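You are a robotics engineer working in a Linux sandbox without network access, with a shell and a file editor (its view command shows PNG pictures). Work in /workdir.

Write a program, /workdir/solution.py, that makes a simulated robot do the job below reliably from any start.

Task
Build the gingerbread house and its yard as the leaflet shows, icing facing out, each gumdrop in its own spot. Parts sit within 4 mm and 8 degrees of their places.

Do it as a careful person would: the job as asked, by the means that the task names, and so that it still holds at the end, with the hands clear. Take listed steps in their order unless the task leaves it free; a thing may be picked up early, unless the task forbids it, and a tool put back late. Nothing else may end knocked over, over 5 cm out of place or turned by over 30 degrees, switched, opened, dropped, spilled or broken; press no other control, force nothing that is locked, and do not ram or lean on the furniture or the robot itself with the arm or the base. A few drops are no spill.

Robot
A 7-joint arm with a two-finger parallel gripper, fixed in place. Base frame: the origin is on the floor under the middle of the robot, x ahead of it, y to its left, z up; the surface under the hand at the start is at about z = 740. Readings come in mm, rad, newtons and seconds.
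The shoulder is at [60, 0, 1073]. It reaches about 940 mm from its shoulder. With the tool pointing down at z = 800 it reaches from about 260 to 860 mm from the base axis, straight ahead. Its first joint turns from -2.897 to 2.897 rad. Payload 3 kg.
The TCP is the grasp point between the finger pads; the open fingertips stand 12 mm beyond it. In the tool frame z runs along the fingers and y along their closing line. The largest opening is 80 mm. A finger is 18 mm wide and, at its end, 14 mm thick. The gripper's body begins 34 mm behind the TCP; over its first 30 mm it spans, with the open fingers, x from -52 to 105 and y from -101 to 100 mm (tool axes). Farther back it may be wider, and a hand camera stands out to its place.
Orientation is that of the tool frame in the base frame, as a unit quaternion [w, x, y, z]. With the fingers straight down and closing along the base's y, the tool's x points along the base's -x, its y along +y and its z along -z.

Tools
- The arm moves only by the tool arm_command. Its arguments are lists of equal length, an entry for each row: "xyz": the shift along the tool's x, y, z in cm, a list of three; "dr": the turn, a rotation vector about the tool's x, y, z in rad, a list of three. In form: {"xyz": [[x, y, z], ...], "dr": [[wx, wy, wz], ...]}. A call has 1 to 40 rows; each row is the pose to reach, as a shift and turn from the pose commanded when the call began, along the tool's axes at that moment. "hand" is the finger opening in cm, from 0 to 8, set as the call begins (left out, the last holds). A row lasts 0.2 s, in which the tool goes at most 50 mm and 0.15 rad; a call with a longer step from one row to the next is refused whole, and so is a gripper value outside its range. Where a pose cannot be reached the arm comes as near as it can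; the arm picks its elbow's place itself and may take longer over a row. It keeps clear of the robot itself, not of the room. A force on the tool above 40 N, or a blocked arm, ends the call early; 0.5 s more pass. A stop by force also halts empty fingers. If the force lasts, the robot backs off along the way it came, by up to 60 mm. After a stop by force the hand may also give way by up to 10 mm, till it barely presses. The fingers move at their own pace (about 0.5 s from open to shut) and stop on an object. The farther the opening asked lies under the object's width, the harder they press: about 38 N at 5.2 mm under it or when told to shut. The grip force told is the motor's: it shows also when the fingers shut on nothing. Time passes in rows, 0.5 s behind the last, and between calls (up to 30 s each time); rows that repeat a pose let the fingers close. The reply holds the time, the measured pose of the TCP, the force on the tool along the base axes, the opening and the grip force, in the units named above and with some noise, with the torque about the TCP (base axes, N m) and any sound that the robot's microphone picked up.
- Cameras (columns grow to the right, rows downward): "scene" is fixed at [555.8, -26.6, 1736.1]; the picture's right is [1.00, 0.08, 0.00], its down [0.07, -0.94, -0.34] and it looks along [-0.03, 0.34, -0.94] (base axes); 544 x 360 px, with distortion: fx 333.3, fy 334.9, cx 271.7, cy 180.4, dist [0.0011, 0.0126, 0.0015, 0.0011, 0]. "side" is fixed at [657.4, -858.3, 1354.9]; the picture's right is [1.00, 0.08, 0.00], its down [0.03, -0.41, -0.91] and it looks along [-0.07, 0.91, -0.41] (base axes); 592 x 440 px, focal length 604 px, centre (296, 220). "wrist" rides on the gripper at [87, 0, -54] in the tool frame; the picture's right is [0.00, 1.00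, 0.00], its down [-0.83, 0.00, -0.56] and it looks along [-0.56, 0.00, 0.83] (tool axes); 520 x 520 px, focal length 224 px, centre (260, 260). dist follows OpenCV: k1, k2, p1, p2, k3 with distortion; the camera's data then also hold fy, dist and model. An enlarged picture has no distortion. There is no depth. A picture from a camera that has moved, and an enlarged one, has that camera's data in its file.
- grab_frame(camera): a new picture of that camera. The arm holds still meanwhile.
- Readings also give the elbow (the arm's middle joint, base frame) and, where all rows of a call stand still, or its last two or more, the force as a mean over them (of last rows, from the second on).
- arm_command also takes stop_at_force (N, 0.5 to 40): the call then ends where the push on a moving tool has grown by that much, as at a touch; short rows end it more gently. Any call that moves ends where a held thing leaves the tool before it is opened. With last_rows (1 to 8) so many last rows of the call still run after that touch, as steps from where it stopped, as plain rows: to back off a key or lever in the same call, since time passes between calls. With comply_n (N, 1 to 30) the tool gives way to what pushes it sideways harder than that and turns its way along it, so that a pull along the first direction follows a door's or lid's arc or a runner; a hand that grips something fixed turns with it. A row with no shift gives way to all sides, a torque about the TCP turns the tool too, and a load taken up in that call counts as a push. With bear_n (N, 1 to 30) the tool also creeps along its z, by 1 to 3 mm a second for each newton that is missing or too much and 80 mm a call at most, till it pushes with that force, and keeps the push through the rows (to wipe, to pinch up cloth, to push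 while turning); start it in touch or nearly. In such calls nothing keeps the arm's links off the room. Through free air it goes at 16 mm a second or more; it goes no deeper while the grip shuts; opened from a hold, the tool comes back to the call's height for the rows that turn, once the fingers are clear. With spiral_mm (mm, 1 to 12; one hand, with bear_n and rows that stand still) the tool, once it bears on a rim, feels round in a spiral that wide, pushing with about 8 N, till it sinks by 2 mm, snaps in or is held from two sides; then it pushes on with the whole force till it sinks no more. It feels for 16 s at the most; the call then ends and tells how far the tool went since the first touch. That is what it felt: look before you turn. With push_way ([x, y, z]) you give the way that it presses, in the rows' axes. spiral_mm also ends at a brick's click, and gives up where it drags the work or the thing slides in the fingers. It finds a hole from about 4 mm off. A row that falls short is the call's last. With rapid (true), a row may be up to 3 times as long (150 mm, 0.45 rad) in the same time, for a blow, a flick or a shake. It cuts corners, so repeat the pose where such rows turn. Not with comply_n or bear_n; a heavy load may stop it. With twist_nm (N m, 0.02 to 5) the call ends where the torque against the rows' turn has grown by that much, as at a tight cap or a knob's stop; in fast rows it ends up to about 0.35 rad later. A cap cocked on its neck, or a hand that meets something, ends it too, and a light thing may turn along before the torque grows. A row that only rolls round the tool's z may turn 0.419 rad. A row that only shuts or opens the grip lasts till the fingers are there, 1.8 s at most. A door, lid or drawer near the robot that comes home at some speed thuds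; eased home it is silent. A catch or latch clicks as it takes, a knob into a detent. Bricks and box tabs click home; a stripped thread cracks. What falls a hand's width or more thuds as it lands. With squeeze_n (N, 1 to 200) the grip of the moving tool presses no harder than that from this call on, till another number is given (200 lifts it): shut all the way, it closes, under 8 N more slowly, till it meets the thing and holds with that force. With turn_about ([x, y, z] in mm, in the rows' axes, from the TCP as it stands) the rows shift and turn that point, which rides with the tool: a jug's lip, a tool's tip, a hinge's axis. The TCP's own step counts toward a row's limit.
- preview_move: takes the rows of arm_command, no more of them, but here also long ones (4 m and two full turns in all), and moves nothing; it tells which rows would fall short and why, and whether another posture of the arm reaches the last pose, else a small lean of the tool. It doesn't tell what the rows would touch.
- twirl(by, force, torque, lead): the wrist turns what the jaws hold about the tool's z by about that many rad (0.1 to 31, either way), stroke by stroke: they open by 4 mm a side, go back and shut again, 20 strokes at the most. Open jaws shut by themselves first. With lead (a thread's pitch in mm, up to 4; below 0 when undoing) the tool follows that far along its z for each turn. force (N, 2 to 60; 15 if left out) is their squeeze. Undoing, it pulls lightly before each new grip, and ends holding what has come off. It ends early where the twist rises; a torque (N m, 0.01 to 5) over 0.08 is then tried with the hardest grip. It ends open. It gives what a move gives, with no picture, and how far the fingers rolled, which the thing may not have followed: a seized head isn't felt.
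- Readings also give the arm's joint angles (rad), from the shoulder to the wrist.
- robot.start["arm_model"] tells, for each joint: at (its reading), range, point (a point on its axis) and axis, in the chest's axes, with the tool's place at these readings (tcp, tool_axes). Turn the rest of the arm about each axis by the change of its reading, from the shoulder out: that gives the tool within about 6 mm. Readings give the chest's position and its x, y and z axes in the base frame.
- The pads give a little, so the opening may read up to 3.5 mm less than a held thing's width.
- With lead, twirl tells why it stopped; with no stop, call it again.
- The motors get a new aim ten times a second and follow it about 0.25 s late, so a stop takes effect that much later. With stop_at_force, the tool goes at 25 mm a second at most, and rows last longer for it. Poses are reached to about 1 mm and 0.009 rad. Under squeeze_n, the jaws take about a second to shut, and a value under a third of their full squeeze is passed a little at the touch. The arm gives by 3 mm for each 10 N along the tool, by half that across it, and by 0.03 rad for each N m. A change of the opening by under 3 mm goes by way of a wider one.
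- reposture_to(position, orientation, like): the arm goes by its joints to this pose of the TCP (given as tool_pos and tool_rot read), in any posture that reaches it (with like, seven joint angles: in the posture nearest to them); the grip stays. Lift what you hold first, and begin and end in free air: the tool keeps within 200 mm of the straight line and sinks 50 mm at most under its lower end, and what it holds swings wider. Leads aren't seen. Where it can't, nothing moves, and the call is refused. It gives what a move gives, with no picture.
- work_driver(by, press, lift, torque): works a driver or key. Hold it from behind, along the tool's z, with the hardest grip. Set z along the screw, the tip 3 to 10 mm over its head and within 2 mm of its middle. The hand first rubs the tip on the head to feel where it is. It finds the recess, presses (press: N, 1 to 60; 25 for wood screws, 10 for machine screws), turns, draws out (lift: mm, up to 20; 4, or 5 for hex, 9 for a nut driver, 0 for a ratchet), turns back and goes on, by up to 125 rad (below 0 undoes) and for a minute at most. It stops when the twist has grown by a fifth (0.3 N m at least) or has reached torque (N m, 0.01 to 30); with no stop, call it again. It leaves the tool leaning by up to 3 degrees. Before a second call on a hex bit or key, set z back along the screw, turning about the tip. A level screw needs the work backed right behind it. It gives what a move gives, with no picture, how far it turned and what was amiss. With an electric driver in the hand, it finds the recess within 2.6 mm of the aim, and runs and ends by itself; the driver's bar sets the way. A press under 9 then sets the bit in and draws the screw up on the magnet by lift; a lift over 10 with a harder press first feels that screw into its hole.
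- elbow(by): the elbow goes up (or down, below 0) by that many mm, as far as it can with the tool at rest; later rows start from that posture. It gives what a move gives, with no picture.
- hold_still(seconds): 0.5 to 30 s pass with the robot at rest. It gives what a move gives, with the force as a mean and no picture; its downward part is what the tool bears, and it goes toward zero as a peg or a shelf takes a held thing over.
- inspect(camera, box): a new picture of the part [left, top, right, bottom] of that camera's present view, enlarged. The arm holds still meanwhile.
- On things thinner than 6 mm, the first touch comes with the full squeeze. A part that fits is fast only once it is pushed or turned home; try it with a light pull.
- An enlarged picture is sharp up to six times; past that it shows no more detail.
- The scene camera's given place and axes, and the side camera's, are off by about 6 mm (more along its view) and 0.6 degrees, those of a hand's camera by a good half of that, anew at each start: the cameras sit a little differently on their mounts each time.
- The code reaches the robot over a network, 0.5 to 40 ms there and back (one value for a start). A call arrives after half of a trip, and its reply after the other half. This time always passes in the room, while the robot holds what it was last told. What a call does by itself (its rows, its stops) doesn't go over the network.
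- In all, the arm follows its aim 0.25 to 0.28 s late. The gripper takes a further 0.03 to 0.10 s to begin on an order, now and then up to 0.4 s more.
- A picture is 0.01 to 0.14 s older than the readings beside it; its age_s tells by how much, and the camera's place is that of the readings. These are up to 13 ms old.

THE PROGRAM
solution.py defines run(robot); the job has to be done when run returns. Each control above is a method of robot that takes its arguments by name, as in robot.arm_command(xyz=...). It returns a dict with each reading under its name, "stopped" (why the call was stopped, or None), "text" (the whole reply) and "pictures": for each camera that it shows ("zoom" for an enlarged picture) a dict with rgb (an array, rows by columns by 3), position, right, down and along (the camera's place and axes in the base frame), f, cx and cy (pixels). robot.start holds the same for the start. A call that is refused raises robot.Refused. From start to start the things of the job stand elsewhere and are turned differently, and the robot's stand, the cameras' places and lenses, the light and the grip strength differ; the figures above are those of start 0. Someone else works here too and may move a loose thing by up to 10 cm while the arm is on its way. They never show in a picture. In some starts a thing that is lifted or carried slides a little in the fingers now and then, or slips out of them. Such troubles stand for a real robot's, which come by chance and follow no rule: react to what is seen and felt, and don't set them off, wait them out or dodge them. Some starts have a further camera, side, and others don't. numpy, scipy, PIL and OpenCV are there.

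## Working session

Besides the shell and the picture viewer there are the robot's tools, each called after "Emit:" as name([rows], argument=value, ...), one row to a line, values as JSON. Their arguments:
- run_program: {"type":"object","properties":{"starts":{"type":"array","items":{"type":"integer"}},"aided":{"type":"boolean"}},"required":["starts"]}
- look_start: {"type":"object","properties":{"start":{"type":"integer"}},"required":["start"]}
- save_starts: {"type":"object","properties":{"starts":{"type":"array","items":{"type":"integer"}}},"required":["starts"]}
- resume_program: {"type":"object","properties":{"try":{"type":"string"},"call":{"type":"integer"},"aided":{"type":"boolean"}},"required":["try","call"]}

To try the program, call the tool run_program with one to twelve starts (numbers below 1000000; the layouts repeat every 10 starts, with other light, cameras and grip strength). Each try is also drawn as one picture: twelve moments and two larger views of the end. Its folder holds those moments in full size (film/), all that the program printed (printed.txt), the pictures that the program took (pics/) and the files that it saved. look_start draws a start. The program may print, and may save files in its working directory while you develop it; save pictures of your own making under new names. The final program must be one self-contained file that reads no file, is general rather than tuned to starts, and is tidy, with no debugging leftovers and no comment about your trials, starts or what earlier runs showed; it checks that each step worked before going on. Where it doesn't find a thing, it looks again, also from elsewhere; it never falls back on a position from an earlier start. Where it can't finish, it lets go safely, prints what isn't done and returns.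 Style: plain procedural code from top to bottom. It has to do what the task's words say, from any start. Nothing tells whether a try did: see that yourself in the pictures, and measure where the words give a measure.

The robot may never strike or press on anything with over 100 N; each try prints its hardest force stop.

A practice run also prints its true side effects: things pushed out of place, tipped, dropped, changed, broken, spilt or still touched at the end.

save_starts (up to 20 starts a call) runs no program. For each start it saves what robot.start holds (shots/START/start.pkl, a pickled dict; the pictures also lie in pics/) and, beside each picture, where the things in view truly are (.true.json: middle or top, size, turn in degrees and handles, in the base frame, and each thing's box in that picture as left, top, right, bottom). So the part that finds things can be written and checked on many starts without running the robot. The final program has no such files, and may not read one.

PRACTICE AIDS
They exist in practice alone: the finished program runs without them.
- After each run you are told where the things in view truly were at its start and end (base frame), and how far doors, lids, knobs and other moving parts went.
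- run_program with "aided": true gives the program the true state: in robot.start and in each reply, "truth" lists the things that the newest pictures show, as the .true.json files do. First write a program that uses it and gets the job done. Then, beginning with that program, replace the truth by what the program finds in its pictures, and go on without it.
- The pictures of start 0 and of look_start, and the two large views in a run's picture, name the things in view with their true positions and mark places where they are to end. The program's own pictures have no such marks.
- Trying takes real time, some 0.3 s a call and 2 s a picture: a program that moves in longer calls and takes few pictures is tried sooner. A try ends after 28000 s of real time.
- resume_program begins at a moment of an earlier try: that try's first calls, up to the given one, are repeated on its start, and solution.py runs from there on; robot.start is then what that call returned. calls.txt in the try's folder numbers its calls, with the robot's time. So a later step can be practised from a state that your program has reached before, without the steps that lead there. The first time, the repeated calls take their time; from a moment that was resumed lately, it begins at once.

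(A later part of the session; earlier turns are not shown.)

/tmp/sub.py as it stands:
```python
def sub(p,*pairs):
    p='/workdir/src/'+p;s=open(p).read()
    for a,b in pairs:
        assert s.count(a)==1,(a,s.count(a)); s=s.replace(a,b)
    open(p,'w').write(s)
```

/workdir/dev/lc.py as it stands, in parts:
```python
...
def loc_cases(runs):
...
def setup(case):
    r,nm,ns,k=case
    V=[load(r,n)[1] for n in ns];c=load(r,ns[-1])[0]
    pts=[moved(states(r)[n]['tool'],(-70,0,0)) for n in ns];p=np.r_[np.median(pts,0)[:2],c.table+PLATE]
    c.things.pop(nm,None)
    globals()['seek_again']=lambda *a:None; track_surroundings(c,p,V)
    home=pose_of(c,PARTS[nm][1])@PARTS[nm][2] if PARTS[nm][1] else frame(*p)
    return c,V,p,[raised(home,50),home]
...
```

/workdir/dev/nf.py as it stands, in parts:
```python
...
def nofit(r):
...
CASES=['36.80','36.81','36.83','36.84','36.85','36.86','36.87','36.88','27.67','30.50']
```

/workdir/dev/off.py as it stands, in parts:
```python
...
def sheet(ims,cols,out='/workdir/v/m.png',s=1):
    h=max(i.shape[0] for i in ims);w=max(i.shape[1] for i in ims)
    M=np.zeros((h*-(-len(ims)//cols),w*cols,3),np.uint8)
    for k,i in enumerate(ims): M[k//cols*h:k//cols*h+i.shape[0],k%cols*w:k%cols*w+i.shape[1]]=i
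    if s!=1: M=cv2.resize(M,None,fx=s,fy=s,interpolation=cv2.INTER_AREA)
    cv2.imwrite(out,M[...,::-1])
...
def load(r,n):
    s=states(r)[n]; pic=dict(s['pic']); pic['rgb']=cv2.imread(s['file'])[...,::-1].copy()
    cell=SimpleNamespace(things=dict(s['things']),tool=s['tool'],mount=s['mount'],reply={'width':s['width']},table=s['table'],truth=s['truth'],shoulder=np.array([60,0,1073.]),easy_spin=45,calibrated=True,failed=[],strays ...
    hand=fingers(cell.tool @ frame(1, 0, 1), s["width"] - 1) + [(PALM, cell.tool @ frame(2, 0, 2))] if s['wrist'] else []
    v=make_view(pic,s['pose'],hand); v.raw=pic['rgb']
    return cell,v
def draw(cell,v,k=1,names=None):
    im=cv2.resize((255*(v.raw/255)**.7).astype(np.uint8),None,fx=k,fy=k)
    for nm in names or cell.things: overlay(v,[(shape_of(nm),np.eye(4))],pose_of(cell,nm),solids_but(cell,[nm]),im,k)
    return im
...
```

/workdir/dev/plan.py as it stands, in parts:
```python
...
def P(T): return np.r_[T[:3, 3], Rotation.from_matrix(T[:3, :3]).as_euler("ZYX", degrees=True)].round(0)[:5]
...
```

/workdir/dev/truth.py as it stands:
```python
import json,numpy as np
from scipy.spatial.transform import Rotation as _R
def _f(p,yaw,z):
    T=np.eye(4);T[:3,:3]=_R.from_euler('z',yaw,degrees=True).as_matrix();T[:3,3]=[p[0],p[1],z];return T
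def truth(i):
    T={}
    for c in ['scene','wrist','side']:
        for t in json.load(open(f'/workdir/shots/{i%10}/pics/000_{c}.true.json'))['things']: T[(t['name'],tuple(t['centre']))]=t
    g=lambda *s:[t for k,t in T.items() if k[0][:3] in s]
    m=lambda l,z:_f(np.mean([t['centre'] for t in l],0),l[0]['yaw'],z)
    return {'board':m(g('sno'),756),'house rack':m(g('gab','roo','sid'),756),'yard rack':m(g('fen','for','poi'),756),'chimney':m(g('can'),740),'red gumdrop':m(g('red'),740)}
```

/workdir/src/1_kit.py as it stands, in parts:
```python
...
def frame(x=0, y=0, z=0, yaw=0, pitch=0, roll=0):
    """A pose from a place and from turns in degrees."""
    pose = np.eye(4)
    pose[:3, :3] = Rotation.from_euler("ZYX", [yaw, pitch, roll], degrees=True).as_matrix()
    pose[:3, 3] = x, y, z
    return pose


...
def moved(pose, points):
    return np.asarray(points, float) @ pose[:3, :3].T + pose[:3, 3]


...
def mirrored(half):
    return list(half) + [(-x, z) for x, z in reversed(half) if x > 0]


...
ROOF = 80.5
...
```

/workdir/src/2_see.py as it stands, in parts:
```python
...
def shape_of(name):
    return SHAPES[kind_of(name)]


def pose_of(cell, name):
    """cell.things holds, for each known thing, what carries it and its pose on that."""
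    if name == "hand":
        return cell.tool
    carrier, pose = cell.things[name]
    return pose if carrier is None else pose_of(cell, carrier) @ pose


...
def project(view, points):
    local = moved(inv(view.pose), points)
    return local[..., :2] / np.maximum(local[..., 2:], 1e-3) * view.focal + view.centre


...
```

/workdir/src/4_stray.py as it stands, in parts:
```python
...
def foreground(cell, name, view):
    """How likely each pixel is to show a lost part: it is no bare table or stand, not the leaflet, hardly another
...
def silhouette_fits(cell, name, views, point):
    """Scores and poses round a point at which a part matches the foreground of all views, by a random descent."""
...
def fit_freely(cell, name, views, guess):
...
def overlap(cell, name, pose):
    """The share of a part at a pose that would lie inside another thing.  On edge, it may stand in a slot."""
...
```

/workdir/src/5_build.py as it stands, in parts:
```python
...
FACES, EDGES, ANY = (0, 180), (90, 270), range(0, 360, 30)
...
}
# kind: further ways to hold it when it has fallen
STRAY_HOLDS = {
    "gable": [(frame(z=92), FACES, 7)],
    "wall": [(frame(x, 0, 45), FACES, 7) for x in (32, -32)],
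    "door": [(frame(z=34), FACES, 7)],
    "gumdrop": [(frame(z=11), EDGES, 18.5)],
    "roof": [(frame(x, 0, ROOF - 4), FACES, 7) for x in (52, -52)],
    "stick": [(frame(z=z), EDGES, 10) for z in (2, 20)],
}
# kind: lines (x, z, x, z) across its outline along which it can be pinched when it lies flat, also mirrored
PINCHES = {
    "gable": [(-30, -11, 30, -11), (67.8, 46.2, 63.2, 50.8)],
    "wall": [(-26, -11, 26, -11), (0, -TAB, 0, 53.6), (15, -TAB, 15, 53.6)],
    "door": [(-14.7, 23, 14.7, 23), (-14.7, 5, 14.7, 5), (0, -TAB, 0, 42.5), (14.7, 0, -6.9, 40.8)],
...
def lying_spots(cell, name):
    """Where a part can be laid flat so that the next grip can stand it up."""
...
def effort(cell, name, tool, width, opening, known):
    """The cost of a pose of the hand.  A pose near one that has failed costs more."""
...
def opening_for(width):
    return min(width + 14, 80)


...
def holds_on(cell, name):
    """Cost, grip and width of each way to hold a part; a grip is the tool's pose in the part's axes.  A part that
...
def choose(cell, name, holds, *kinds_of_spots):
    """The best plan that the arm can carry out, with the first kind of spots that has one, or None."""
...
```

```bash
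cd /workdir && ./mk.sh clean && cat dev/nf.py dev/lc.py dev/x9.py dev/debug.py /tmp/sub.py ck.py
```

```text
1617 solution.py
# the final "no plan" situations of runs: nofit(runs) -> [(run, name, cell, views)]
import sys; _argv=sys.argv[1:]; sys.argv=sys.argv[:1]
exec(open('/workdir/dev/plan.py').read())
import re,collections
def nofit(r):
    L=open(rundir(r)+'/log.txt').read().split('\n')
    i=max(k for k,l in enumerate(L) if '<locate [' in l)
    nm=re.search(r'>locate (\D+?) _',[l for l in L[:i] if '>locate' in l][-1])[1]
    ns=[int(l.split()[0]) for l in L[:i] if 'PIC wrist' in l][-4:]
    V=[load(r,n)[1] for n in ns];c=load(r,ns[-1])[0]
    pose=frame(*map(float,L[i].split('[')[1].strip(' ]').split()))
    globals()['seek_again']=lambda *a:None; track_surroundings(c,pose[:3,3],V)
    c.things[nm]=None,at_rest(c,nm,pose);c.strays={nm}
    return nm,c,V
CASES=['36.80','36.81','36.83','36.84','36.85','36.86','36.87','36.88','27.67','30.50']
exec(open('/workdir/dev/off.py').read())
import re
def loc_cases(runs):
    out=[]
    for d in sorted(sum([glob.glob(f'/workdir/runs/{r:03d}_*') for r in runs],[])):
        r=f"{int(d.split('/')[-1][:3])}.{d.split('start')[1]}";pics=[];k=0
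        for l in open(d+'/log.txt'):
            if '>find_stray' in l: k=0
            if 'PIC wrist' in l: pics.append(int(l.split()[0]))
            if '>locate' in l: out.append((r,re.search(r'>locate (\D+?) _',l)[1],pics[-4:],k));k+=1
    return out
def setup(case):
    r,nm,ns,k=case
    V=[load(r,n)[1] for n in ns];c=load(r,ns[-1])[0]
    pts=[moved(states(r)[n]['tool'],(-70,0,0)) for n in ns];p=np.r_[np.median(pts,0)[:2],c.table+PLATE]
    c.things.pop(nm,None)
    globals()['seek_again']=lambda *a:None; track_surroundings(c,p,V)
    home=pose_of(c,PARTS[nm][1])@PARTS[nm][2] if PARTS[nm][1] else frame(*p)
    return c,V,p,[raised(home,50),home]
def judge(c,nm,pose):
    if pose is None: return 'None'
    c.things[nm]=None,pose;t=vs_truth(c,nm);del c.things[nm]
    tl=np.degrees(np.arccos(pose[2,2]))
    return f'err {norm(t[0]):.1f} tilt {tl:.0f}/{t[2]}' if t else 'no truth'
if __name__=='__main__':
    C=[x for x in loc_cases([int(a) for a in sys.argv[1].split(',')]) if x[3]==0 or len(sys.argv)>3]
    C=[x for x in C if not (x[0]=='20.20' and x[2][0]>700) and 'gumdrop' not in x[1]]
    for case in C[int(sys.argv[2])::2]:
        c,V,p,likely=setup(case);t=time.time()
        pose=locate(c,case[1],V,p,likely)
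        print(case[0],case[1],case[2][-1],case[3],judge(c,case[1],pose),'share',pose is not None and round(fit_freely(c,case[1],V,pose)[1],2),round(time.time()-t),flush=True)

_pick0, _dropped = pick, set()
def pick(cell, name):
    if not hasattr(cell, "rng"): cell.rng = np.random.default_rng(int(cell.table * 1e4))
    r = cell.rng
    if _C["n"] > 1200: raise KeyboardInterrupt
    plan = _pick0(cell, name)
    if name not in _dropped and r.random() < {"gumdrop": .2, "wall": .1, "gable": .1, "roof": 0, "chimney": .1}.get(kind_of(name), .3):
        poses = route(cell, [aim(cell, plan, 130)])
        follow(cell, poses[:int(r.uniform(2, .6 * len(poses)))])
        set_fingers(cell, plan.width + 10); set_fingers(cell, 0); _p("DROP", name); print("DROP", _C["n"], name)
    _dropped.add(name)
    return plan


# ======== debug layer
import pickle, time, sys, traceback, warnings
warnings.simplefilter("ignore")
np.set_printoptions(suppress=True, precision=2, linewidth=200)
_L = []; _S = []; _C = {"n": 0, "depth": 0}
def _p(*a): _L.append(f"{_C['n']:4d} " + "  " * _C["depth"] + " ".join(str(x) for x in a))
def _D(a, b):
    s = as_step(inv(a) @ b); return np.r_[s[:3], np.degrees(s[3:])].round(2)
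def _P(T): return np.r_[T[:3, 3], Rotation.from_matrix(T[:3, :3]).as_euler("ZYX", degrees=True)].round(1)
_TN={'gable':'gable','wall':'side','door':'door','roof':'roof','chimney':'candy','forked tree':'forked','pointed tree':'pointed','stick':'pepper','fence':'fence'}
def _held(r):
    c = _C.get("cell")
    h = c and carried_by(c, "hand")
    if not h or "truth" not in r: return ""
    c2 = SimpleNamespace(things=c.things); note(c2, r); T = pose_of(c2, h[0]); sh = shape_of(h[0]); mid = (sh.points.min(0) + sh.points.max(0)) / 2
    L = [t for t in r["truth"] if t["name"].startswith(_TN.get(PARTS[h[0]][0], h[0]))]
    if not L: return ""
    t = min(L, key=lambda t: norm(t["centre"] - moved(T, mid)))
    return f"T{(moved(inv(T), t['centre']) - mid).round(1)} {t['tilt']}"
class _Robot:
    def __init__(s, r): s.r = r; s.start = r.start; s.Refused = r.Refused
    def __getattr__(s, k):
        f = getattr(s.r, k)
        def g(**kw):
            _C["n"] += 1
            r = f(**kw); _C["last"] = r
            if "truth" in r: _C["truth"] = r["truth"]
            if k == "preview_move" and "would fall short" in r: _p("SHORT", r["would fall short"][-170:])
            if "tool_pos" in r:
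                _p(".", k if k != "arm_command" else len(kw["xyz"]), r["tool_pos"], "F", r["ft_force"], "w", r["width"],
                   {a: b for a, b in kw.items() if a not in ("xyz", "dr")} or "", ("STOP " + r["stopped"][:110]) if r["stopped"] else "",
                   _held(r), *[f"[{a}: {str(b)[:150]}]" for a, b in r.items() if a not in _KEYS])
            return r
        return g
_KEYS = {"stopped", "text", "time_s", "tool_pos", "tool_rot", "ft_force", "ft_torque", "width", "grip_force", "joint angles", "elbow",
         "chest position", "chest axes", "pictures", "truth", "joints allow a turn about the tool's z of"}
def _short(x):
    if isinstance(x, np.ndarray) and x.shape == (4, 4): return _P(x)
    if isinstance(x, (float, np.floating)): return round(float(x), 2)
    if isinstance(x, (str, int, bool, np.bool_)) or x is None: return x
    if isinstance(x, tuple): return "(" + " ".join(str(_short(y)) for y in x) + ")"
    if hasattr(x, "grip"): return f"{x.name} cost {x.cost:.1f} grip {_P(x.grip)} {x.carrier} {_P(x.at)[3]} {x.final}"
    return "_"
def _wrap(name):
    if name not in globals(): return
    f = globals()[name]
    def g(cell, *a, **k):
        _C["cell"] = cell
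        _p(">" + name, *[_short(x) for x in a if name != "seat"]); _C["depth"] += 1
        if name == "measure_held": before = cell.things[a[0]][1]; _C["quiet"] = 1
        try: r = f(cell, *a, **k)
        finally: _C["depth"] -= 1; nq = _C.get("quiet"); _C["quiet"] = 0
        if name == "measure_held": _p("INHAND", _D(np.eye(4), cell.things[a[0]][1] @ inv(before)), "best share", round(float(_C.get("best", 0)), 2), "fits", nq); _C["best"] = 0
        _p("<" + name, _short(r), *([cell.reply["joint angles"]] if name == "travel" else []),
           *([_D(a[0], cell.tool)] if name in ("settle", "travel") else []), *([_P(cell.mount), cell.table] if name == "calibrate" else []))
        return r
    globals()[name] = g
for _n in "seek confirm calibrate travel settle choose make_room pick place measure_held seat seek_again verify recover stand_up set_down final_check let_go find_stray locate look_over".split(): _wrap(_n)
_fit = fit
def fit(views, members, pose, others, span, *a, **k):
    r = _fit(views, members, pose, others, span, *a, **k)
    nm = [a for a, b in SHAPES.items() if b is members[0][0]]
    if _C.get("quiet"): _C["quiet"] += 1
    if _C.get("quiet") and nm != ["board"]: _C["best"] = max(_C.get("best", 0), r[1])
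    if _C.get("quiet", 0) < 3 or nm == ["board"]: _p("fit", nm[0] if nm else "?", len(members), _D(pose, r[0]), "share", round(float(r[1]), 2), "->", _P(r[0]))
    return r
_mv = make_view
def make_view(picture, pose, hand=()):
    cell = _C["cell"]
    _S.append(dict(n=_C["n"], pic={k: v for k, v in picture.items() if k != "rgb"}, pose=pose, wrist=bool(hand), tool=cell.tool, mount=cell.mount,
                   width=cell.reply["width"], done=list(cell.done), strays=set(cell.strays), things=dict(cell.things), truth=_C.get("truth"), table=cell.table))
    _p("PIC", "wrist" if hand else "scene", "f", picture["f"])
    return _mv(picture, pose, hand)
_run = run
def run(robot):
    t = time.time(), time.process_time()
    cov = set(); fn = run.__code__.co_filename
    def _line(code, n):
        if code.co_filename == fn: cov.add(n)
        return sys.monitoring.DISABLE
    try:
        M = sys.monitoring; M.use_tool_id(1, "c"); M.register_callback(1, M.events.LINE, _line); M.set_events(1, M.events.LINE)
    except Exception as e: print(e)
    try: _run(_Robot(robot))
    except BaseException: print(traceback.format_exc()[-350:])
    finally:
        pickle.dump(cov, open("cov.pkl", "wb"))
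        open("log.txt", "w").write("\n".join(_L) + "\n"); pickle.dump(_S, open("states.pkl", "wb"))
        print("real", round(time.time() - t[0]), "cpu", round(time.process_time() - t[1]))
def sub(p,*pairs):
    p='/workdir/src/'+p;s=open(p).read()
    for a,b in pairs:
        assert s.count(a)==1,(a,s.count(a)); s=s.replace(a,b)
    open(p,'w').write(s)
# ck.py RUN : end state against the plan, from the truth in the last states (aided runs)
exec(open('/workdir/dev/off.py').read())
for d in sorted(glob.glob(f'/workdir/runs/{int(sys.argv[1]):03d}_*'),key=lambda d:int(d.split('start')[1])):
    S=pickle.load(open(d+'/states.pkl','rb'));T=[t for s in S[-5:] for t in s['truth'] or []];b=[t for t in T if t['name'].startswith('snow')]
    if not b: print(d,'no truth');continue
    B=frame(*b[-1]['centre'][:2],756,yaw=b[-1]['yaw']);o=[];w=0
    for nm,(k,_,_,at) in PARTS.items():
        if k=='gumdrop' and nm!='red gumdrop': continue
        sh=SHAPES[k];mid=moved(B@at,(sh.points.min(0)+sh.points.max(0))/2);L=[t for t in T if t['name'].startswith(TN[k])]
        if not L: o.append(nm+' unseen');continue
        t=min(L,key=lambda t:norm(t['centre']-mid));e=norm(t['centre']-mid);y=(t['yaw']-np.degrees(np.arctan2((B@at)[1,0],(B@at)[0,0]))+180)%360-180
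        if k in SAME: y=0 if SHAPES[k].turned else (y+90)%180-90
        if e>3 or abs(y)>5: o.append(f'{nm} {e:.0f}mm {y:.0f}deg')
        w=max(w,e)
    print(d.split('start')[1],'worst',round(w,1),o[:4])
```

```bash
cd /workdir && cp -r src /tmp/src_b && cat dev/plan.py | head -60 && cat dev/off.py
```

```text
exec(open('/workdir/dev/off.py').read())
def _ok(c,tool):
    W=wrist_of(c,tool);h=inv(W)@tool;bend=np.degrees(np.arctan2(-h[1,2],-h[0,2]));spin=(np.degrees(np.arctan2(-h[2,0],h[2,1]))-45+180)%360-180
    return 225<norm(W[:3,3]-c.shoulder)<716 and (abs(spin)<162 or bend<10)
reachable=lambda c,t: all(_ok(c,x) for x in t)
raise_elbow=lambda c: None
choose_grip=lambda c,nm: choose(c,nm,holds_on(c,nm),final_spots,standing_spots)
def P(T): return np.r_[T[:3, 3], Rotation.from_matrix(T[:3, :3]).as_euler("ZYX", degrees=True)].round(0)[:5]
def layout(i):
    r='13.0' if i==0 else f'14.{i}'
    S=states(r); n=min(k for k in S if len(S[k]['things'])==22); n=sorted(S)[sorted(S).index(n)+1]; return load(r,n)[0]
def plan_all(c,lim=7):
    out=[]
    for nm in build_order(c):
        try:
            p=choose_grip(c,nm)
            if not p.final:
                c.things[nm]=p.carrier,p.at; out.append('REST '+nm); p=choose_grip(c,nm)
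            if p.cost>lim: out.append(f'{nm[:9]} {p.cost:.0f} {P(p.grip).astype(int).tolist()}')
        except (RuntimeError,AttributeError): out.append(nm+' NONE')
        c.things[nm]='board',PARTS[nm][3]; c.done.append(nm)
    return ' | '.join(out)
if __name__=='__main__':
  for i in map(int,sys.argv[1:]):
    c=layout(i); g=lambda a,b: round(norm(points_of(c,a)[:,None,:2][:len(shape_of(a).points)]-points_of(c,b)[None,:len(shape_of(b).points),:2],axis=2).min())
    print(i,'gaps',g('board','house rack'),g('board','yard rack'),g('board','leaflet'),min(g(a,b) for a in PARTS if PARTS[a][1] is None for b in c.things if b!=a and c.things[b][0] is None),plan_all(c),flush=True)
import glob,pickle,time,sys
for f in sorted(glob.glob('/workdir/src/*.py')): exec(open(f).read())
exec(open('/workdir/dev/truth.py').read())
np.set_printoptions(suppress=True,precision=2,linewidth=170)
def D(a,b):
    s=as_step(inv(a)@b); return np.r_[s[:3],np.degrees(s[3:])].round(2)
def overlay(view,members,pose,others=(),im=None,k=1):
    if im is None: im=cv2.resize((255*(view.rgb/255)**.7).astype(np.uint8),None,fx=k,fy=k)
    eye=view.pose[:3,3]
    for s,at in members:
        p,w,wt=(lathed_edges if s.turned else slab_edges)(s,moved(inv(pose@at),eye))
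        P=moved(pose@at,p);h=hidden(P,eye,view.hand+list(others)+[(s,pose@a) for s,a in members])
        for u,x in zip(project(view,P[~h]),wt[~h]):
            u=np.round((u+.5)*k-.5).astype(int)
            if 0<=u[0]<im.shape[1] and 0<=u[1]<im.shape[0]: im[u[1],u[0]]=(0,255,255) if x==1 else (255,255,0)
    return im
def group(n): return [(shape_of(n),np.eye(4))]+[(SHAPES[p[0]],p[2]) for p in PARTS.values() if p[1]==n]
def sheet(ims,cols,out='/workdir/v/m.png',s=1):
    h=max(i.shape[0] for i in ims);w=max(i.shape[1] for i in ims)
    M=np.zeros((h*-(-len(ims)//cols),w*cols,3),np.uint8)
    for k,i in enumerate(ims): M[k//cols*h:k//cols*h+i.shape[0],k%cols*w:k%cols*w+i.shape[1]]=i
    if s!=1: M=cv2.resize(M,None,fx=s,fy=s,interpolation=cv2.INTER_AREA)
    cv2.imwrite(out,M[...,::-1])
def rundir(r):
    a,_,b=str(r).partition('.'); return glob.glob(f'/workdir/runs/{int(a):03d}_'+(f'start{b}' if b else '*'))[0]
import functools
@functools.cache
def states(r):
    S=pickle.load(open(rundir(r)+'/states.pkl','rb')); F=sorted(glob.glob(rundir(r)+'/pics/*_zoom.png'),key=lambda f:int(f.split('/')[-1].split('_')[0]))
    for s,f in zip(S,F[-len(S):]): s['file']=f
    return {s['n']:s for s in S}
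def load(r,n):
    s=states(r)[n]; pic=dict(s['pic']); pic['rgb']=cv2.imread(s['file'])[...,::-1].copy()
    cell=SimpleNamespace(things=dict(s['things']),tool=s['tool'],mount=s['mount'],reply={'width':s['width']},table=s['table'],truth=s['truth'],shoulder=np.array([60,0,1073.]),easy_spin=45,calibrated=True,failed=[],strays=set(),drawn=[],done=s.get('done',[k for k,v in s['things'].items() if v[0]=='board']))
    hand=fingers(cell.tool @ frame(1, 0, 1), s["width"] - 1) + [(PALM, cell.tool @ frame(2, 0, 2))] if s['wrist'] else []
    v=make_view(pic,s['pose'],hand); v.raw=pic['rgb']
    return cell,v
def draw(cell,v,k=1,names=None):
    im=cv2.resize((255*(v.raw/255)**.7).astype(np.uint8),None,fx=k,fy=k)
    for nm in names or cell.things: overlay(v,[(shape_of(nm),np.eye(4))],pose_of(cell,nm),solids_but(cell,[nm]),im,k)
    return im
TN={'gable':'gable','wall':'side','door':'door','roof':'roof','chimney':'candy','forked tree':'forked','pointed tree':'pointed','stick':'pepper','fence':'fence','gumdrop':'red','board':'snow'}
def vs_truth(c,nm):
    sh=shape_of(nm);T=pose_of(c,nm);mid=(sh.points.min(0)+sh.points.max(0))/2;k=PARTS[nm][0] if nm in PARTS else nm
    L=[t for t in c.truth or [] if t['name'].startswith(TN.get(k,'zz'))]
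    if not L: return None
    t=min(L,key=lambda t:norm(t['centre']-moved(T,mid))); return (moved(inv(T),t['centre'])-mid).round(1),t['yaw'],t['tilt']
```

```bash
cd /workdir && cat > /tmp/t1.py <<'E'
exec(open('/workdir/dev/nf.py').read())
ims=[]
cs={}
for r in CASES:
    nm,c,V=nofit(r); cs[r]=nm,c
    p=pose_of(c,nm); 
    for v in V[:3:2]:
        im=draw(c,v,1,[nm]); u=project(v,moved(p,shape_of(nm).points).mean(0)).astype(int)
        im=cv2.copyMakeBorder(im,300,300,300,300,cv2.BORDER_CONSTANT)[u[1]+150:u[1]+450,u[0]+150:u[0]+450].copy()
        cv2.putText(im,r+nm,(3,14),0,.5,(255,0,0),1); ims.append(im)
pickle.dump(cs,open('/tmp/cs.pkl','wb'))
sheet(ims,6)
E
OMP_NUM_THREADS=1 python3 /tmp/t1.py
```

```text
(no output)
```

View /workdir/v/m.png

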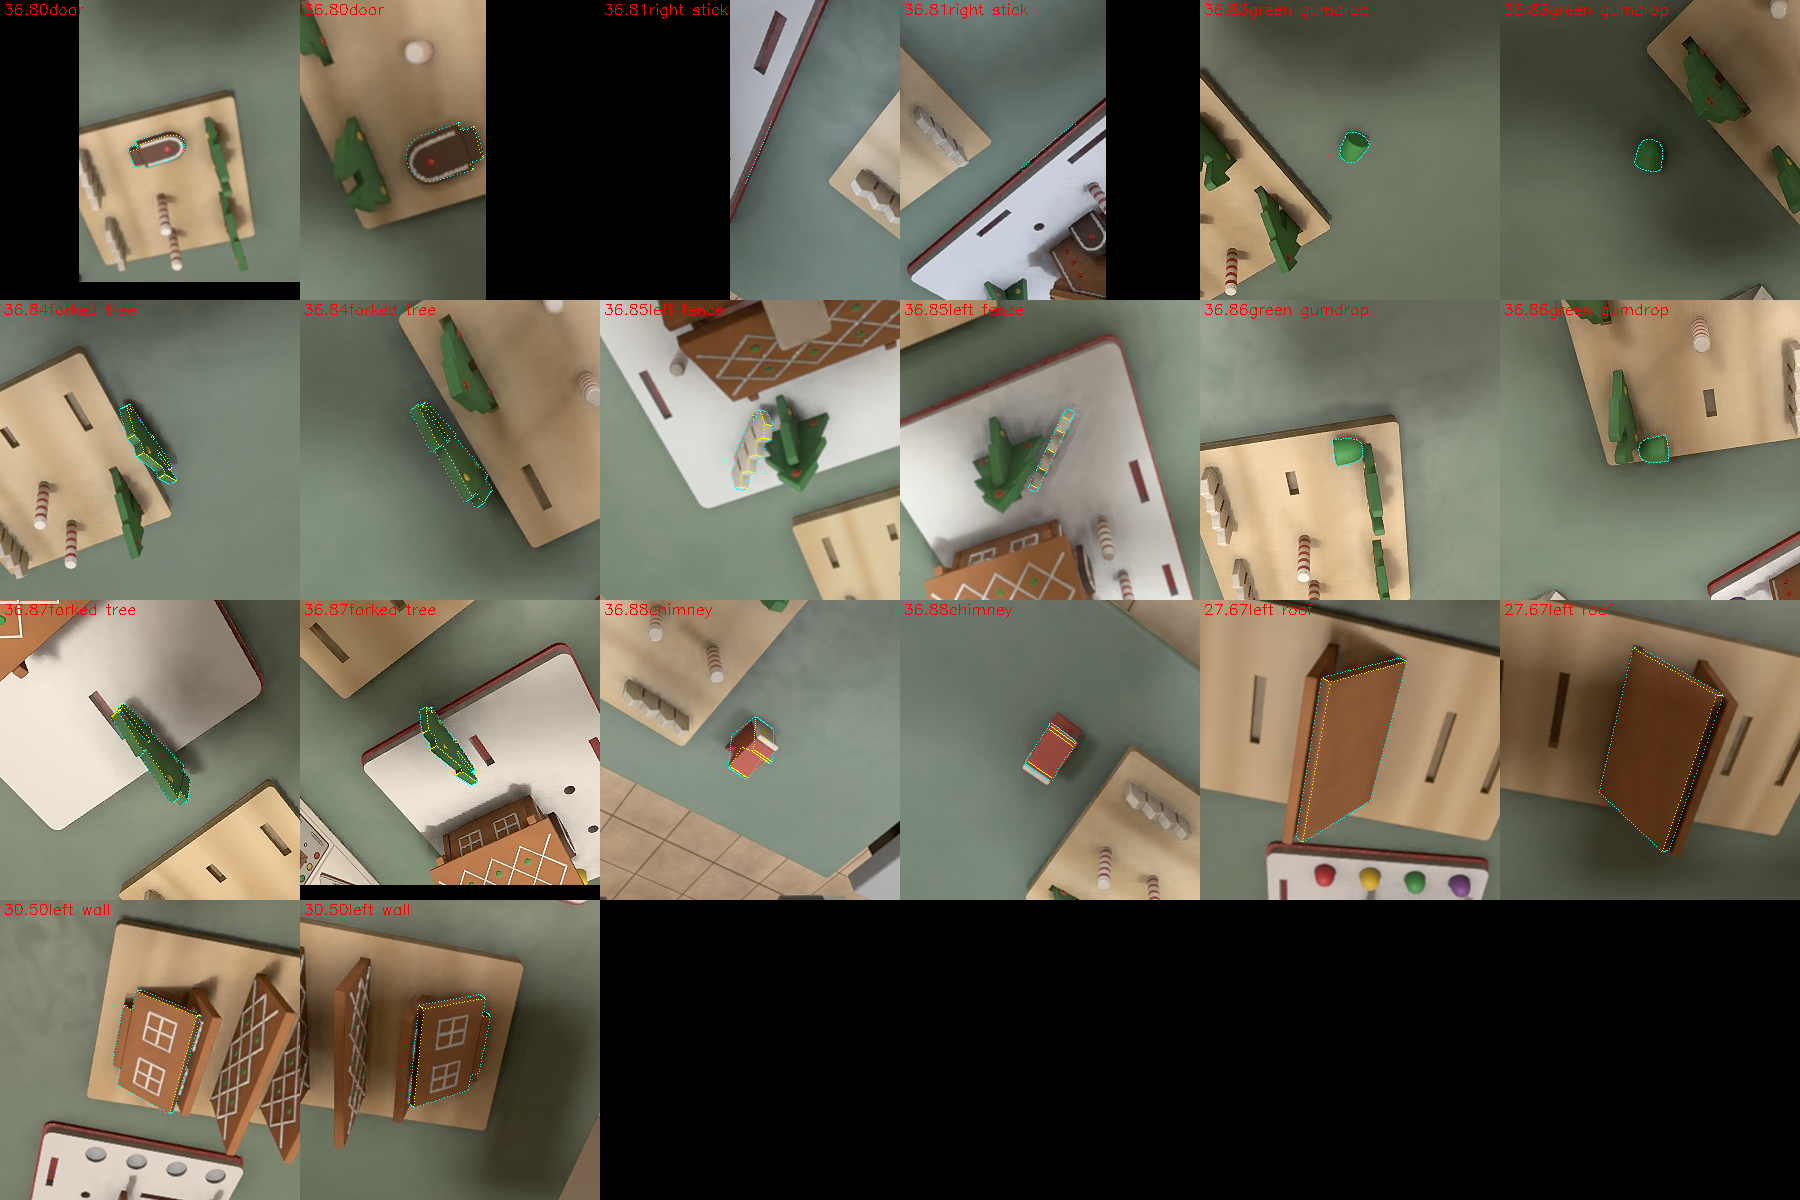

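```bash
cd /workdir && cat > /tmp/t2.py <<'E'
exec(open('/workdir/dev/nf.py').read())
cs=pickle.load(open('/tmp/cs.pkl','rb'))
for r,(nm,c) in cs.items():
    if _argv and r not in _argv: continue
    t=time.time(); H=list(holds_on(c,nm)); k={}
    ok=[h for h in H if effort(c,nm,pose_of(c,nm)@h[1],h[2],opening_for(h[2]),k)<np.inf]
    p=choose(c,nm,H,final_spots,standing_spots,lying_spots)
    print(r,nm,P(pose_of(c,nm)),'up',pose_of(c,nm)[2,:3].round(2),'holds',len(H),'pickable',len(ok),'lying',len(lying_spots(c,nm)),p and (round(p.cost,1),P(p.grip),p.carrier,p.final,p.stray),round(time.time()-t),flush=True)
E
OMP_NUM_THREADS=1 python3 /tmp/t2.py; python3 lg.py 36.83 0 2000 | tail -40
```

```text
36.80 door [766. 222. 759. -50.   6.] up [-0.1  -0.99 -0.1 ] holds 528 pickable 0 lying 9 None 160
36.81 right stick [359. 432. 740.  11.   0.] up [0. 1. 0.] holds 624 pickable 0 lying 17 None 240
Still running in the background as job /tmp/bash_jobs.1000/b15accc0dfc5 (pid 10469).
```

```bash
cd /workdir && sleep 240; cat /tmp/bash_jobs.1000/b15accc0dfc5/stdout; python3 lg.py 36.83 0 2000 | tail -30 | cut -c1-170
```

```text
36.80 door [766. 222. 759. -50.   6.] up [-0.1  -0.99 -0.1 ] holds 528 pickable 0 lying 9 None 160
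36.81 right stick [359. 432. 740.  11.   0.] up [0. 1. 0.] holds 624 pickable 0 lying 17 None 240
36.83 green gumdrop [866.  86. 751. -10.   0.] up [ 0.    0.99 -0.17] holds 878 pickable 0 lying 10 None 405
276 fit gumdrop 1 [0.25 -0.55 -0.18 3.71 -8.03 -0.26] share 0.45 
276 fit gumdrop 1 [0.25 -0.28 0.04 0.29 -5.59 0.02] share 0.45 
276 fit gumdrop 1 [0.17 -0.29 0.04 1.85 -4.51 0.02] share 0.47 
276 fit gumdrop 1 [0.11 -0.29 0.03 4.04 -6.92 -0.13] share 0.48 
276 fit gumdrop 1 [0.17 -0.05 -0. 1.33 -6. 0. ] share 0.47 
276 fit gumdrop 1 [0.11 -0.24 -0.39 8.22 3.25 -0.14] share 0.52 
276 fit gumdrop 1 [-0.13 -1.48 -1.3 11.09 5.1 -0.69] share 0.56 
276 fit gumdrop 1 [-0.39 -2.22 -2.01 19.48 -6.13 -0.08] share 0.52 
276 fit gumdrop 1 [0. 0.19 0.06 3.24 -4.2 -0.01] share 0.52 
276 fit gumdrop 1 [0.06 0.09 0.02 -2.65 1.82 0.01] share 0.52 
276 fit gumdrop 1 [-0.08 -0.07 -0.09 3.36 -3.19 0. ] share 0.53 
276 fit gumdrop 1 [0.03 2.37 3.66 0.76 2.18 0.05] share 0.45 
276 fit gumdrop 1 [-0.23 -0.69 1.2 -14.37 12.15 0.25] share 0.59 
276 fit gumdrop 1 [0.28 -1.23 -0.07 -28.68 -5.33 -0.1 ] share 0.71 
276 fit gumdrop 1 [0.07 -0.35 0.17 -16.68 -2.08 0.11] share 0.75 
276 fit gumdrop 1 [-0.03 -0.17 0.16 -4.38 -1.22 0.05] share 0.79 
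276 fit gumdrop 1 [-0. -0. 0. -0.03 0.04 -0. ] share 0.78 
276 fit gumdrop 1 [-4.34 -2.55 -3.37 4.61 -1.37 0. ] share 0.08 
276 fit gumdrop 1 [-0.06 0.2 0.08 15.05 -2.05 -0.16] share 0.09 
276 fit gumdrop 1 [-0.03 -0.14 -0.17 3.18 -0.63 -0. ] share 0.09 
276 fit gumdrop 1 [-0.07 -0.19 -0.18 2. -0.48 0. ] share 0.1 
276 fit gumdrop 1 [-0.03 -0.12 -0.15 1.24 -0.38 -0. ] share 0.1 
276 fit gumdrop 1 [-0.04 -0.01 0.12 0.3 -0.26 0. ] share 0.1 
276 <locate [866.3 85.8 751. -9.9 0. 99.6]
276 <find_stray False
276 <choose None
276 <choose None
276 >let_go
277 . 2 [774.5 85.3 1029.4] F [-0.4 -0.3 0.3] w 40.0
277 <let_go None
```

```bash
cd /workdir && kill -- -$(cat /tmp/bash_jobs.1000/b15accc0dfc5/pid); cat > /tmp/e1.py <<'E'
exec(open('/tmp/sub.py').read())
sub('5_build.py',
('''# kind: further ways to hold it when it has fallen
STRAY_HOLDS = {
    "gable": [(frame(z=92), FACES, 7)],
    "wall": [(frame(x, 0, 45), FACES, 7) for x in (32, -32)],
    "door": [(frame(z=34), FACES, 7)],
    "gumdrop": [(frame(z=11), EDGES, 18.5)],
    "roof": [(frame(x, 0, ROOF - 4), FACES, 7) for x in (52, -52)],
    "stick": [(frame(z=z), EDGES, 10) for z in (2, 20)],
}
''','''# kind: further ways to hold it when it has fallen
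STRAY_HOLDS = {
    "gable": [(frame(x, 0, z), FACES, 7) for x, z in mirrored([(58, 43), (28, 66), (0, 92)])],
    "wall": [(frame(x, 0, z), FACES, 7) for x, z in mirrored([(32, 45), (38, 51)])],
    "door": [(frame(x, 0, z), FACES, 7) for x, z in mirrored([(11, 28), (0, 34)])],
    "gumdrop": [(frame(z=11), EDGES, 18.5), (frame(z=10.5, pitch=90), EDGES, 21)],
    "roof": [(frame(x, 0, ROOF - 4), FACES, 7) for x in (52, -52)],
    "forked tree": [(frame(x, 0, z), FACES, 7) for x, z in mirrored([(17, 40), (10, 56)])],
    "pointed tree": [(frame(x, 0, z), FACES, 7) for x, z in mirrored([(17, 40), (9, 66)])],
    "stick": [(frame(z=z), EDGES, 10) for z in (2, 20)],
    "fence": [(frame(x, 0, 22), FACES, 7) for x in (26, -26)],
}
'''))
E
python3 /tmp/e1.py; sed -i "s/,'lying',len(lying_spots(c,nm))//; s/p=choose(c,nm,H,/p=choose(c,nm,ok,/; s/p=choose/p=ok and choose/" /tmp/t2.py
(OMP_NUM_THREADS=1 timeout 550 python3 /tmp/t2.py 36.84 36.85 30.50 &  OMP_NUM_THREADS=1 timeout 550 python3 /tmp/t2.py 36.86 36.87 27.67; wait)
```

```text
36.86 green gumdrop [705.  76. 766. 104.  -0.] up [-0.  1. -0.] holds 1056 pickable 0 [] 9
36.84 forked tree [687.  71. 770. 137.  80.] up [-0.99 -0.01 -0.17] holds 534 pickable 53 None 58
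36.85 left fence [538. 173. 765. -91.  -0.] up [ 0.01 -0.21  0.98] holds 504 pickable 52 (np.float64(7.2), array([ 26.,   0.,  22., 180., -20.]), 'board', True, False) 8
36.87 forked tree [ 391.  585.  780. -138.  -90.] up [ 1.  0. -0.] holds 556 pickable 186 None 58
27.67 left roof [-14. 542. 756.  -5.   2.] up [-0.03  0.58  0.82] holds 328 pickable 0 [] 3
30.50 left wall [316. 401. 762. -41.  -3.] up [ 0.06 -0.77  0.64] holds 714 pickable 0 [] 9
```

```bash
cd /workdir && cat > /tmp/t3.py <<'E'
import sys; sys.argv=sys.argv[:1]
__name__='x'
exec(open('/workdir/dev/lc.py').read())
C=loc_cases([36]); print([x for x in C if x[0] in('36.80','36.88','36.81')])
ims=[]
for case in [x for x in C if x[3]==0 and (x[0],x[1]) in (('36.80','door'),('36.88','chimney'),('36.81','right stick'))]:
    c,V,p,likely=setup(case)
    for v in V[:3]:
        ims+= [cv2.resize(v.raw,(300,300)), cv2.resize((255*foreground(c,case[1],v)).astype(np.uint8),(300,300))[...,None].repeat(3,2)]
sheet(ims,6)
E
OMP_NUM_THREADS=1 python3 /tmp/t3.py
```

```text
[('36.80', 'door', [146, 148, 150, 152], 0), ('36.80', 'door', [154, 156, 158, 160], 1), ('36.80', 'door', [162, 164, 166, 168], 2), ('36.81', 'back gable', [53, 55, 57, 59], 0), ('36.81', 'right stick', [473, 475, 477, 479], 0), ('36.88', 'purple gumdrop', [192, 194, 196, 198], 0), ('36.88', 'chimney', [350, 352, 354, 356], 0)]
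```

View /workdir/v/m.png

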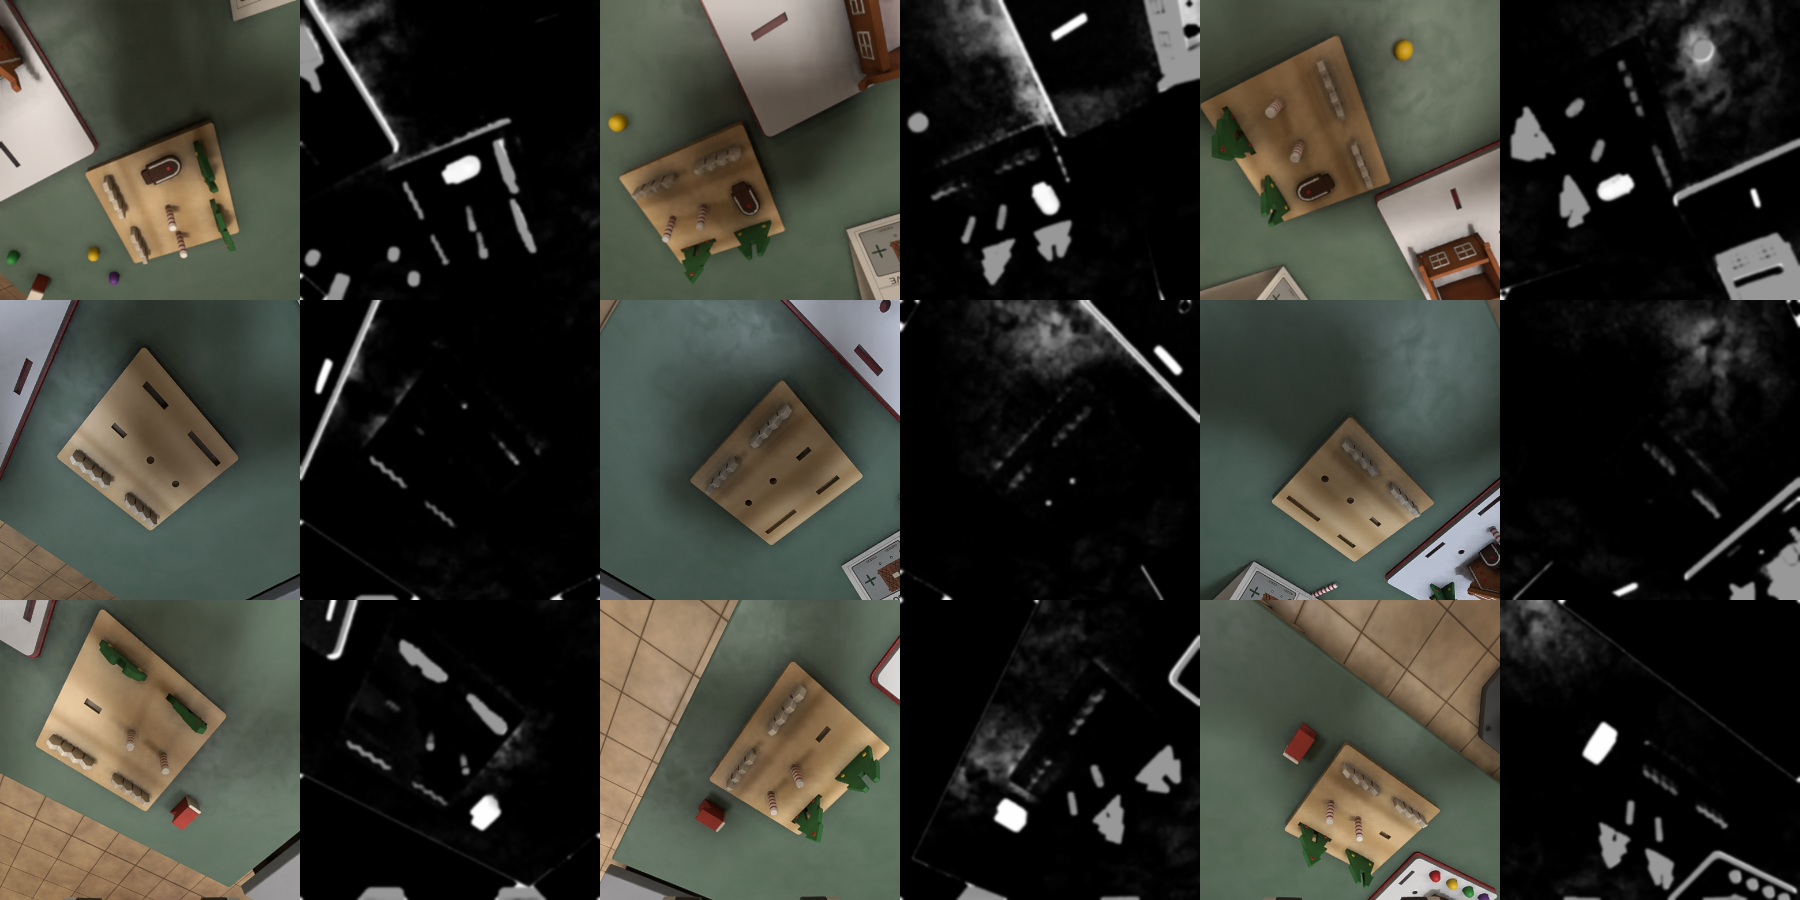

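```bash
cd /workdir && cat > /tmp/t4.py <<'E'
import sys; sys.argv=sys.argv[:1]
__name__='x'
exec(open('/workdir/dev/lc.py').read())
C=loc_cases([36])
for case in [x for x in C if x[3]==0 and (x[0],x[1]) in (('36.80','door'),('36.88','chimney'))]:
    c,V,p,likely=setup(case); nm=case[1]; mid=(shape_of(nm).low+shape_of(nm).high)/2
    for s,g in itertools.islice(silhouette_fits(c,nm,V,p),12):
        q,sh=fit_freely(c,nm,V,g)
        print(nm,round(s,2),moved(g,mid).round(),g[2,:3].round(2),'ov',round(overlap(c,nm,g),2),'->',moved(q,mid).round(),q[2,:3].round(2),round(sh,2),'ov',round(overlap(c,nm,q),2))
E
OMP_NUM_THREADS=1 python3 /tmp/t4.py
```

```text
door 0.76 [779. 234. 758.] [-0.24 -0.96 -0.13] ov 0.19 -> [779. 233. 756.] [-0.19 -0.98 -0.07] 0.68 ov 0.25
door 0.76 [779. 234. 758.] [ 0.24 -0.96  0.13] ov 0.34 -> [777. 232. 757.] [ 0.2  -0.98  0.06] 0.5 ov 0.38
door 0.71 [776. 233. 756.] [ 0.46  0.86 -0.23] ov 0.38 -> [775. 233. 754.] [ 0.2   0.96 -0.2 ] 0.5 ov 0.46
door 0.71 [776. 233. 756.] [-0.46  0.86  0.23] ov 0.54 -> [774. 230. 758.] [-0.51  0.81  0.28] 0.47 ov 0.44
door 0.7 [777. 233. 759.] [0.57 0.63 0.52] ov 0.5 -> [776. 232. 754.] [0.3  0.93 0.21] 0.53 ov 0.68
door 0.7 [777. 233. 759.] [-0.57  0.63 -0.52] ov 0.28 -> [778. 234. 756.] [-0.16  0.98 -0.12] 0.67 ov 0.22
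door 0.68 [778. 235. 760.] [ 0.68 -0.48  0.56] ov 0.49 -> [779. 234. 754.] [ 0.68 -0.67  0.29] 0.55 ov 0.53
door 0.68 [778. 235. 760.] [-0.68 -0.48 -0.56] ov 0.26 -> [777. 230. 758.] [-0.6  -0.66 -0.46] 0.46 ov 0.29
door 0.67 [776. 233. 762.] [ 0.37 -0.89  0.27] ov 0.24 -> [778. 233. 755.] [ 0.46 -0.88  0.08] 0.49 ov 0.5
door 0.67 [776. 233. 762.] [-0.37 -0.89 -0.27] ov 0.09 -> [779. 231. 757.] [-0.43 -0.89 -0.17] 0.58 ov 0.34
door 0.64 [774. 233. 764.] [ 0.53 -0.32  0.79] ov 0.44 -> [774. 230. 758.] [ 0.51 -0.81  0.28] 0.47 ov 0.44
door 0.64 [774. 233. 764.] [-0.53 -0.32 -0.79] ov 0.0 -> [774. 231. 758.] [-0.55 -0.78 -0.31] 0.49 ov 0.31
chimney 0.84 [725. 375. 760.] [-0.64 -0.77  0.02] ov 0.0 -> [725. 376. 757.] [-0.39 -0.91  0.14] 0.26 ov 0.0
chimney 0.84 [725. 375. 760.] [ 0.64 -0.77 -0.02] ov 0.0 -> [731. 377. 749.] [ 0.6  -0.79  0.13] 0.3 ov 0.0
chimney 0.81 [725. 372. 761.] [ 0.13  0.67 -0.74] ov 0.0 -> [718. 374. 764.] [ 0.29  0.53 -0.8 ] 0.26 ov 0.0
chimney 0.81 [725. 372. 761.] [-0.13  0.67  0.74] ov 0.0 -> [720. 374. 758.] [-0.05  0.31  0.95] 0.34 ov 0.0
chimney 0.81 [723. 372. 757.] [-0.25 -0.66  0.71] ov 0.0 -> [714. 378. 766.] [-0.38 -0.82  0.43] 0.24 ov 0.0
chimney 0.81 [723. 372. 757.] [ 0.25 -0.66 -0.71] ov 0.0 -> [726. 378. 759.] [ 0.26  0.   -0.96] 0.48 ov 0.0
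chimney 0.79 [726. 381. 762.] [ 0.24 -0.67 -0.71] ov 0.0 -> [726. 378. 759.] [ 0.26 -0.01 -0.96] 0.48 ov 0.0
chimney 0.79 [726. 381. 762.] [-0.24 -0.67  0.71] ov 0.0 -> [726. 378. 759.] [-0.26 -0.01  0.96] 0.52 ov 0.0
chimney 0.78 [725. 377. 760.] [ 0.55 -0.72  0.42] ov 0.0 -> [717. 371. 767.] [ 0.43 -0.87  0.24] 0.33 ov 0.0
chimney 0.78 [725. 377. 760.] [-0.55 -0.72 -0.42] ov 0.0 -> [718. 372. 767.] [-0.42 -0.83 -0.36] 0.26 ov 0.0
chimney 0.77 [723. 382. 759.] [-0.44  0.63  0.64] ov 0.0 -> [725. 378. 753.] [-0.22  0.8   0.56] 0.23 ov 0.0
chimney 0.77 [723. 382. 759.] [ 0.44  0.63 -0.64] ov 0.0 -> [717. 377. 757.] [ 0.27  0.5  -0.82] 0.24 ov 0.0
```

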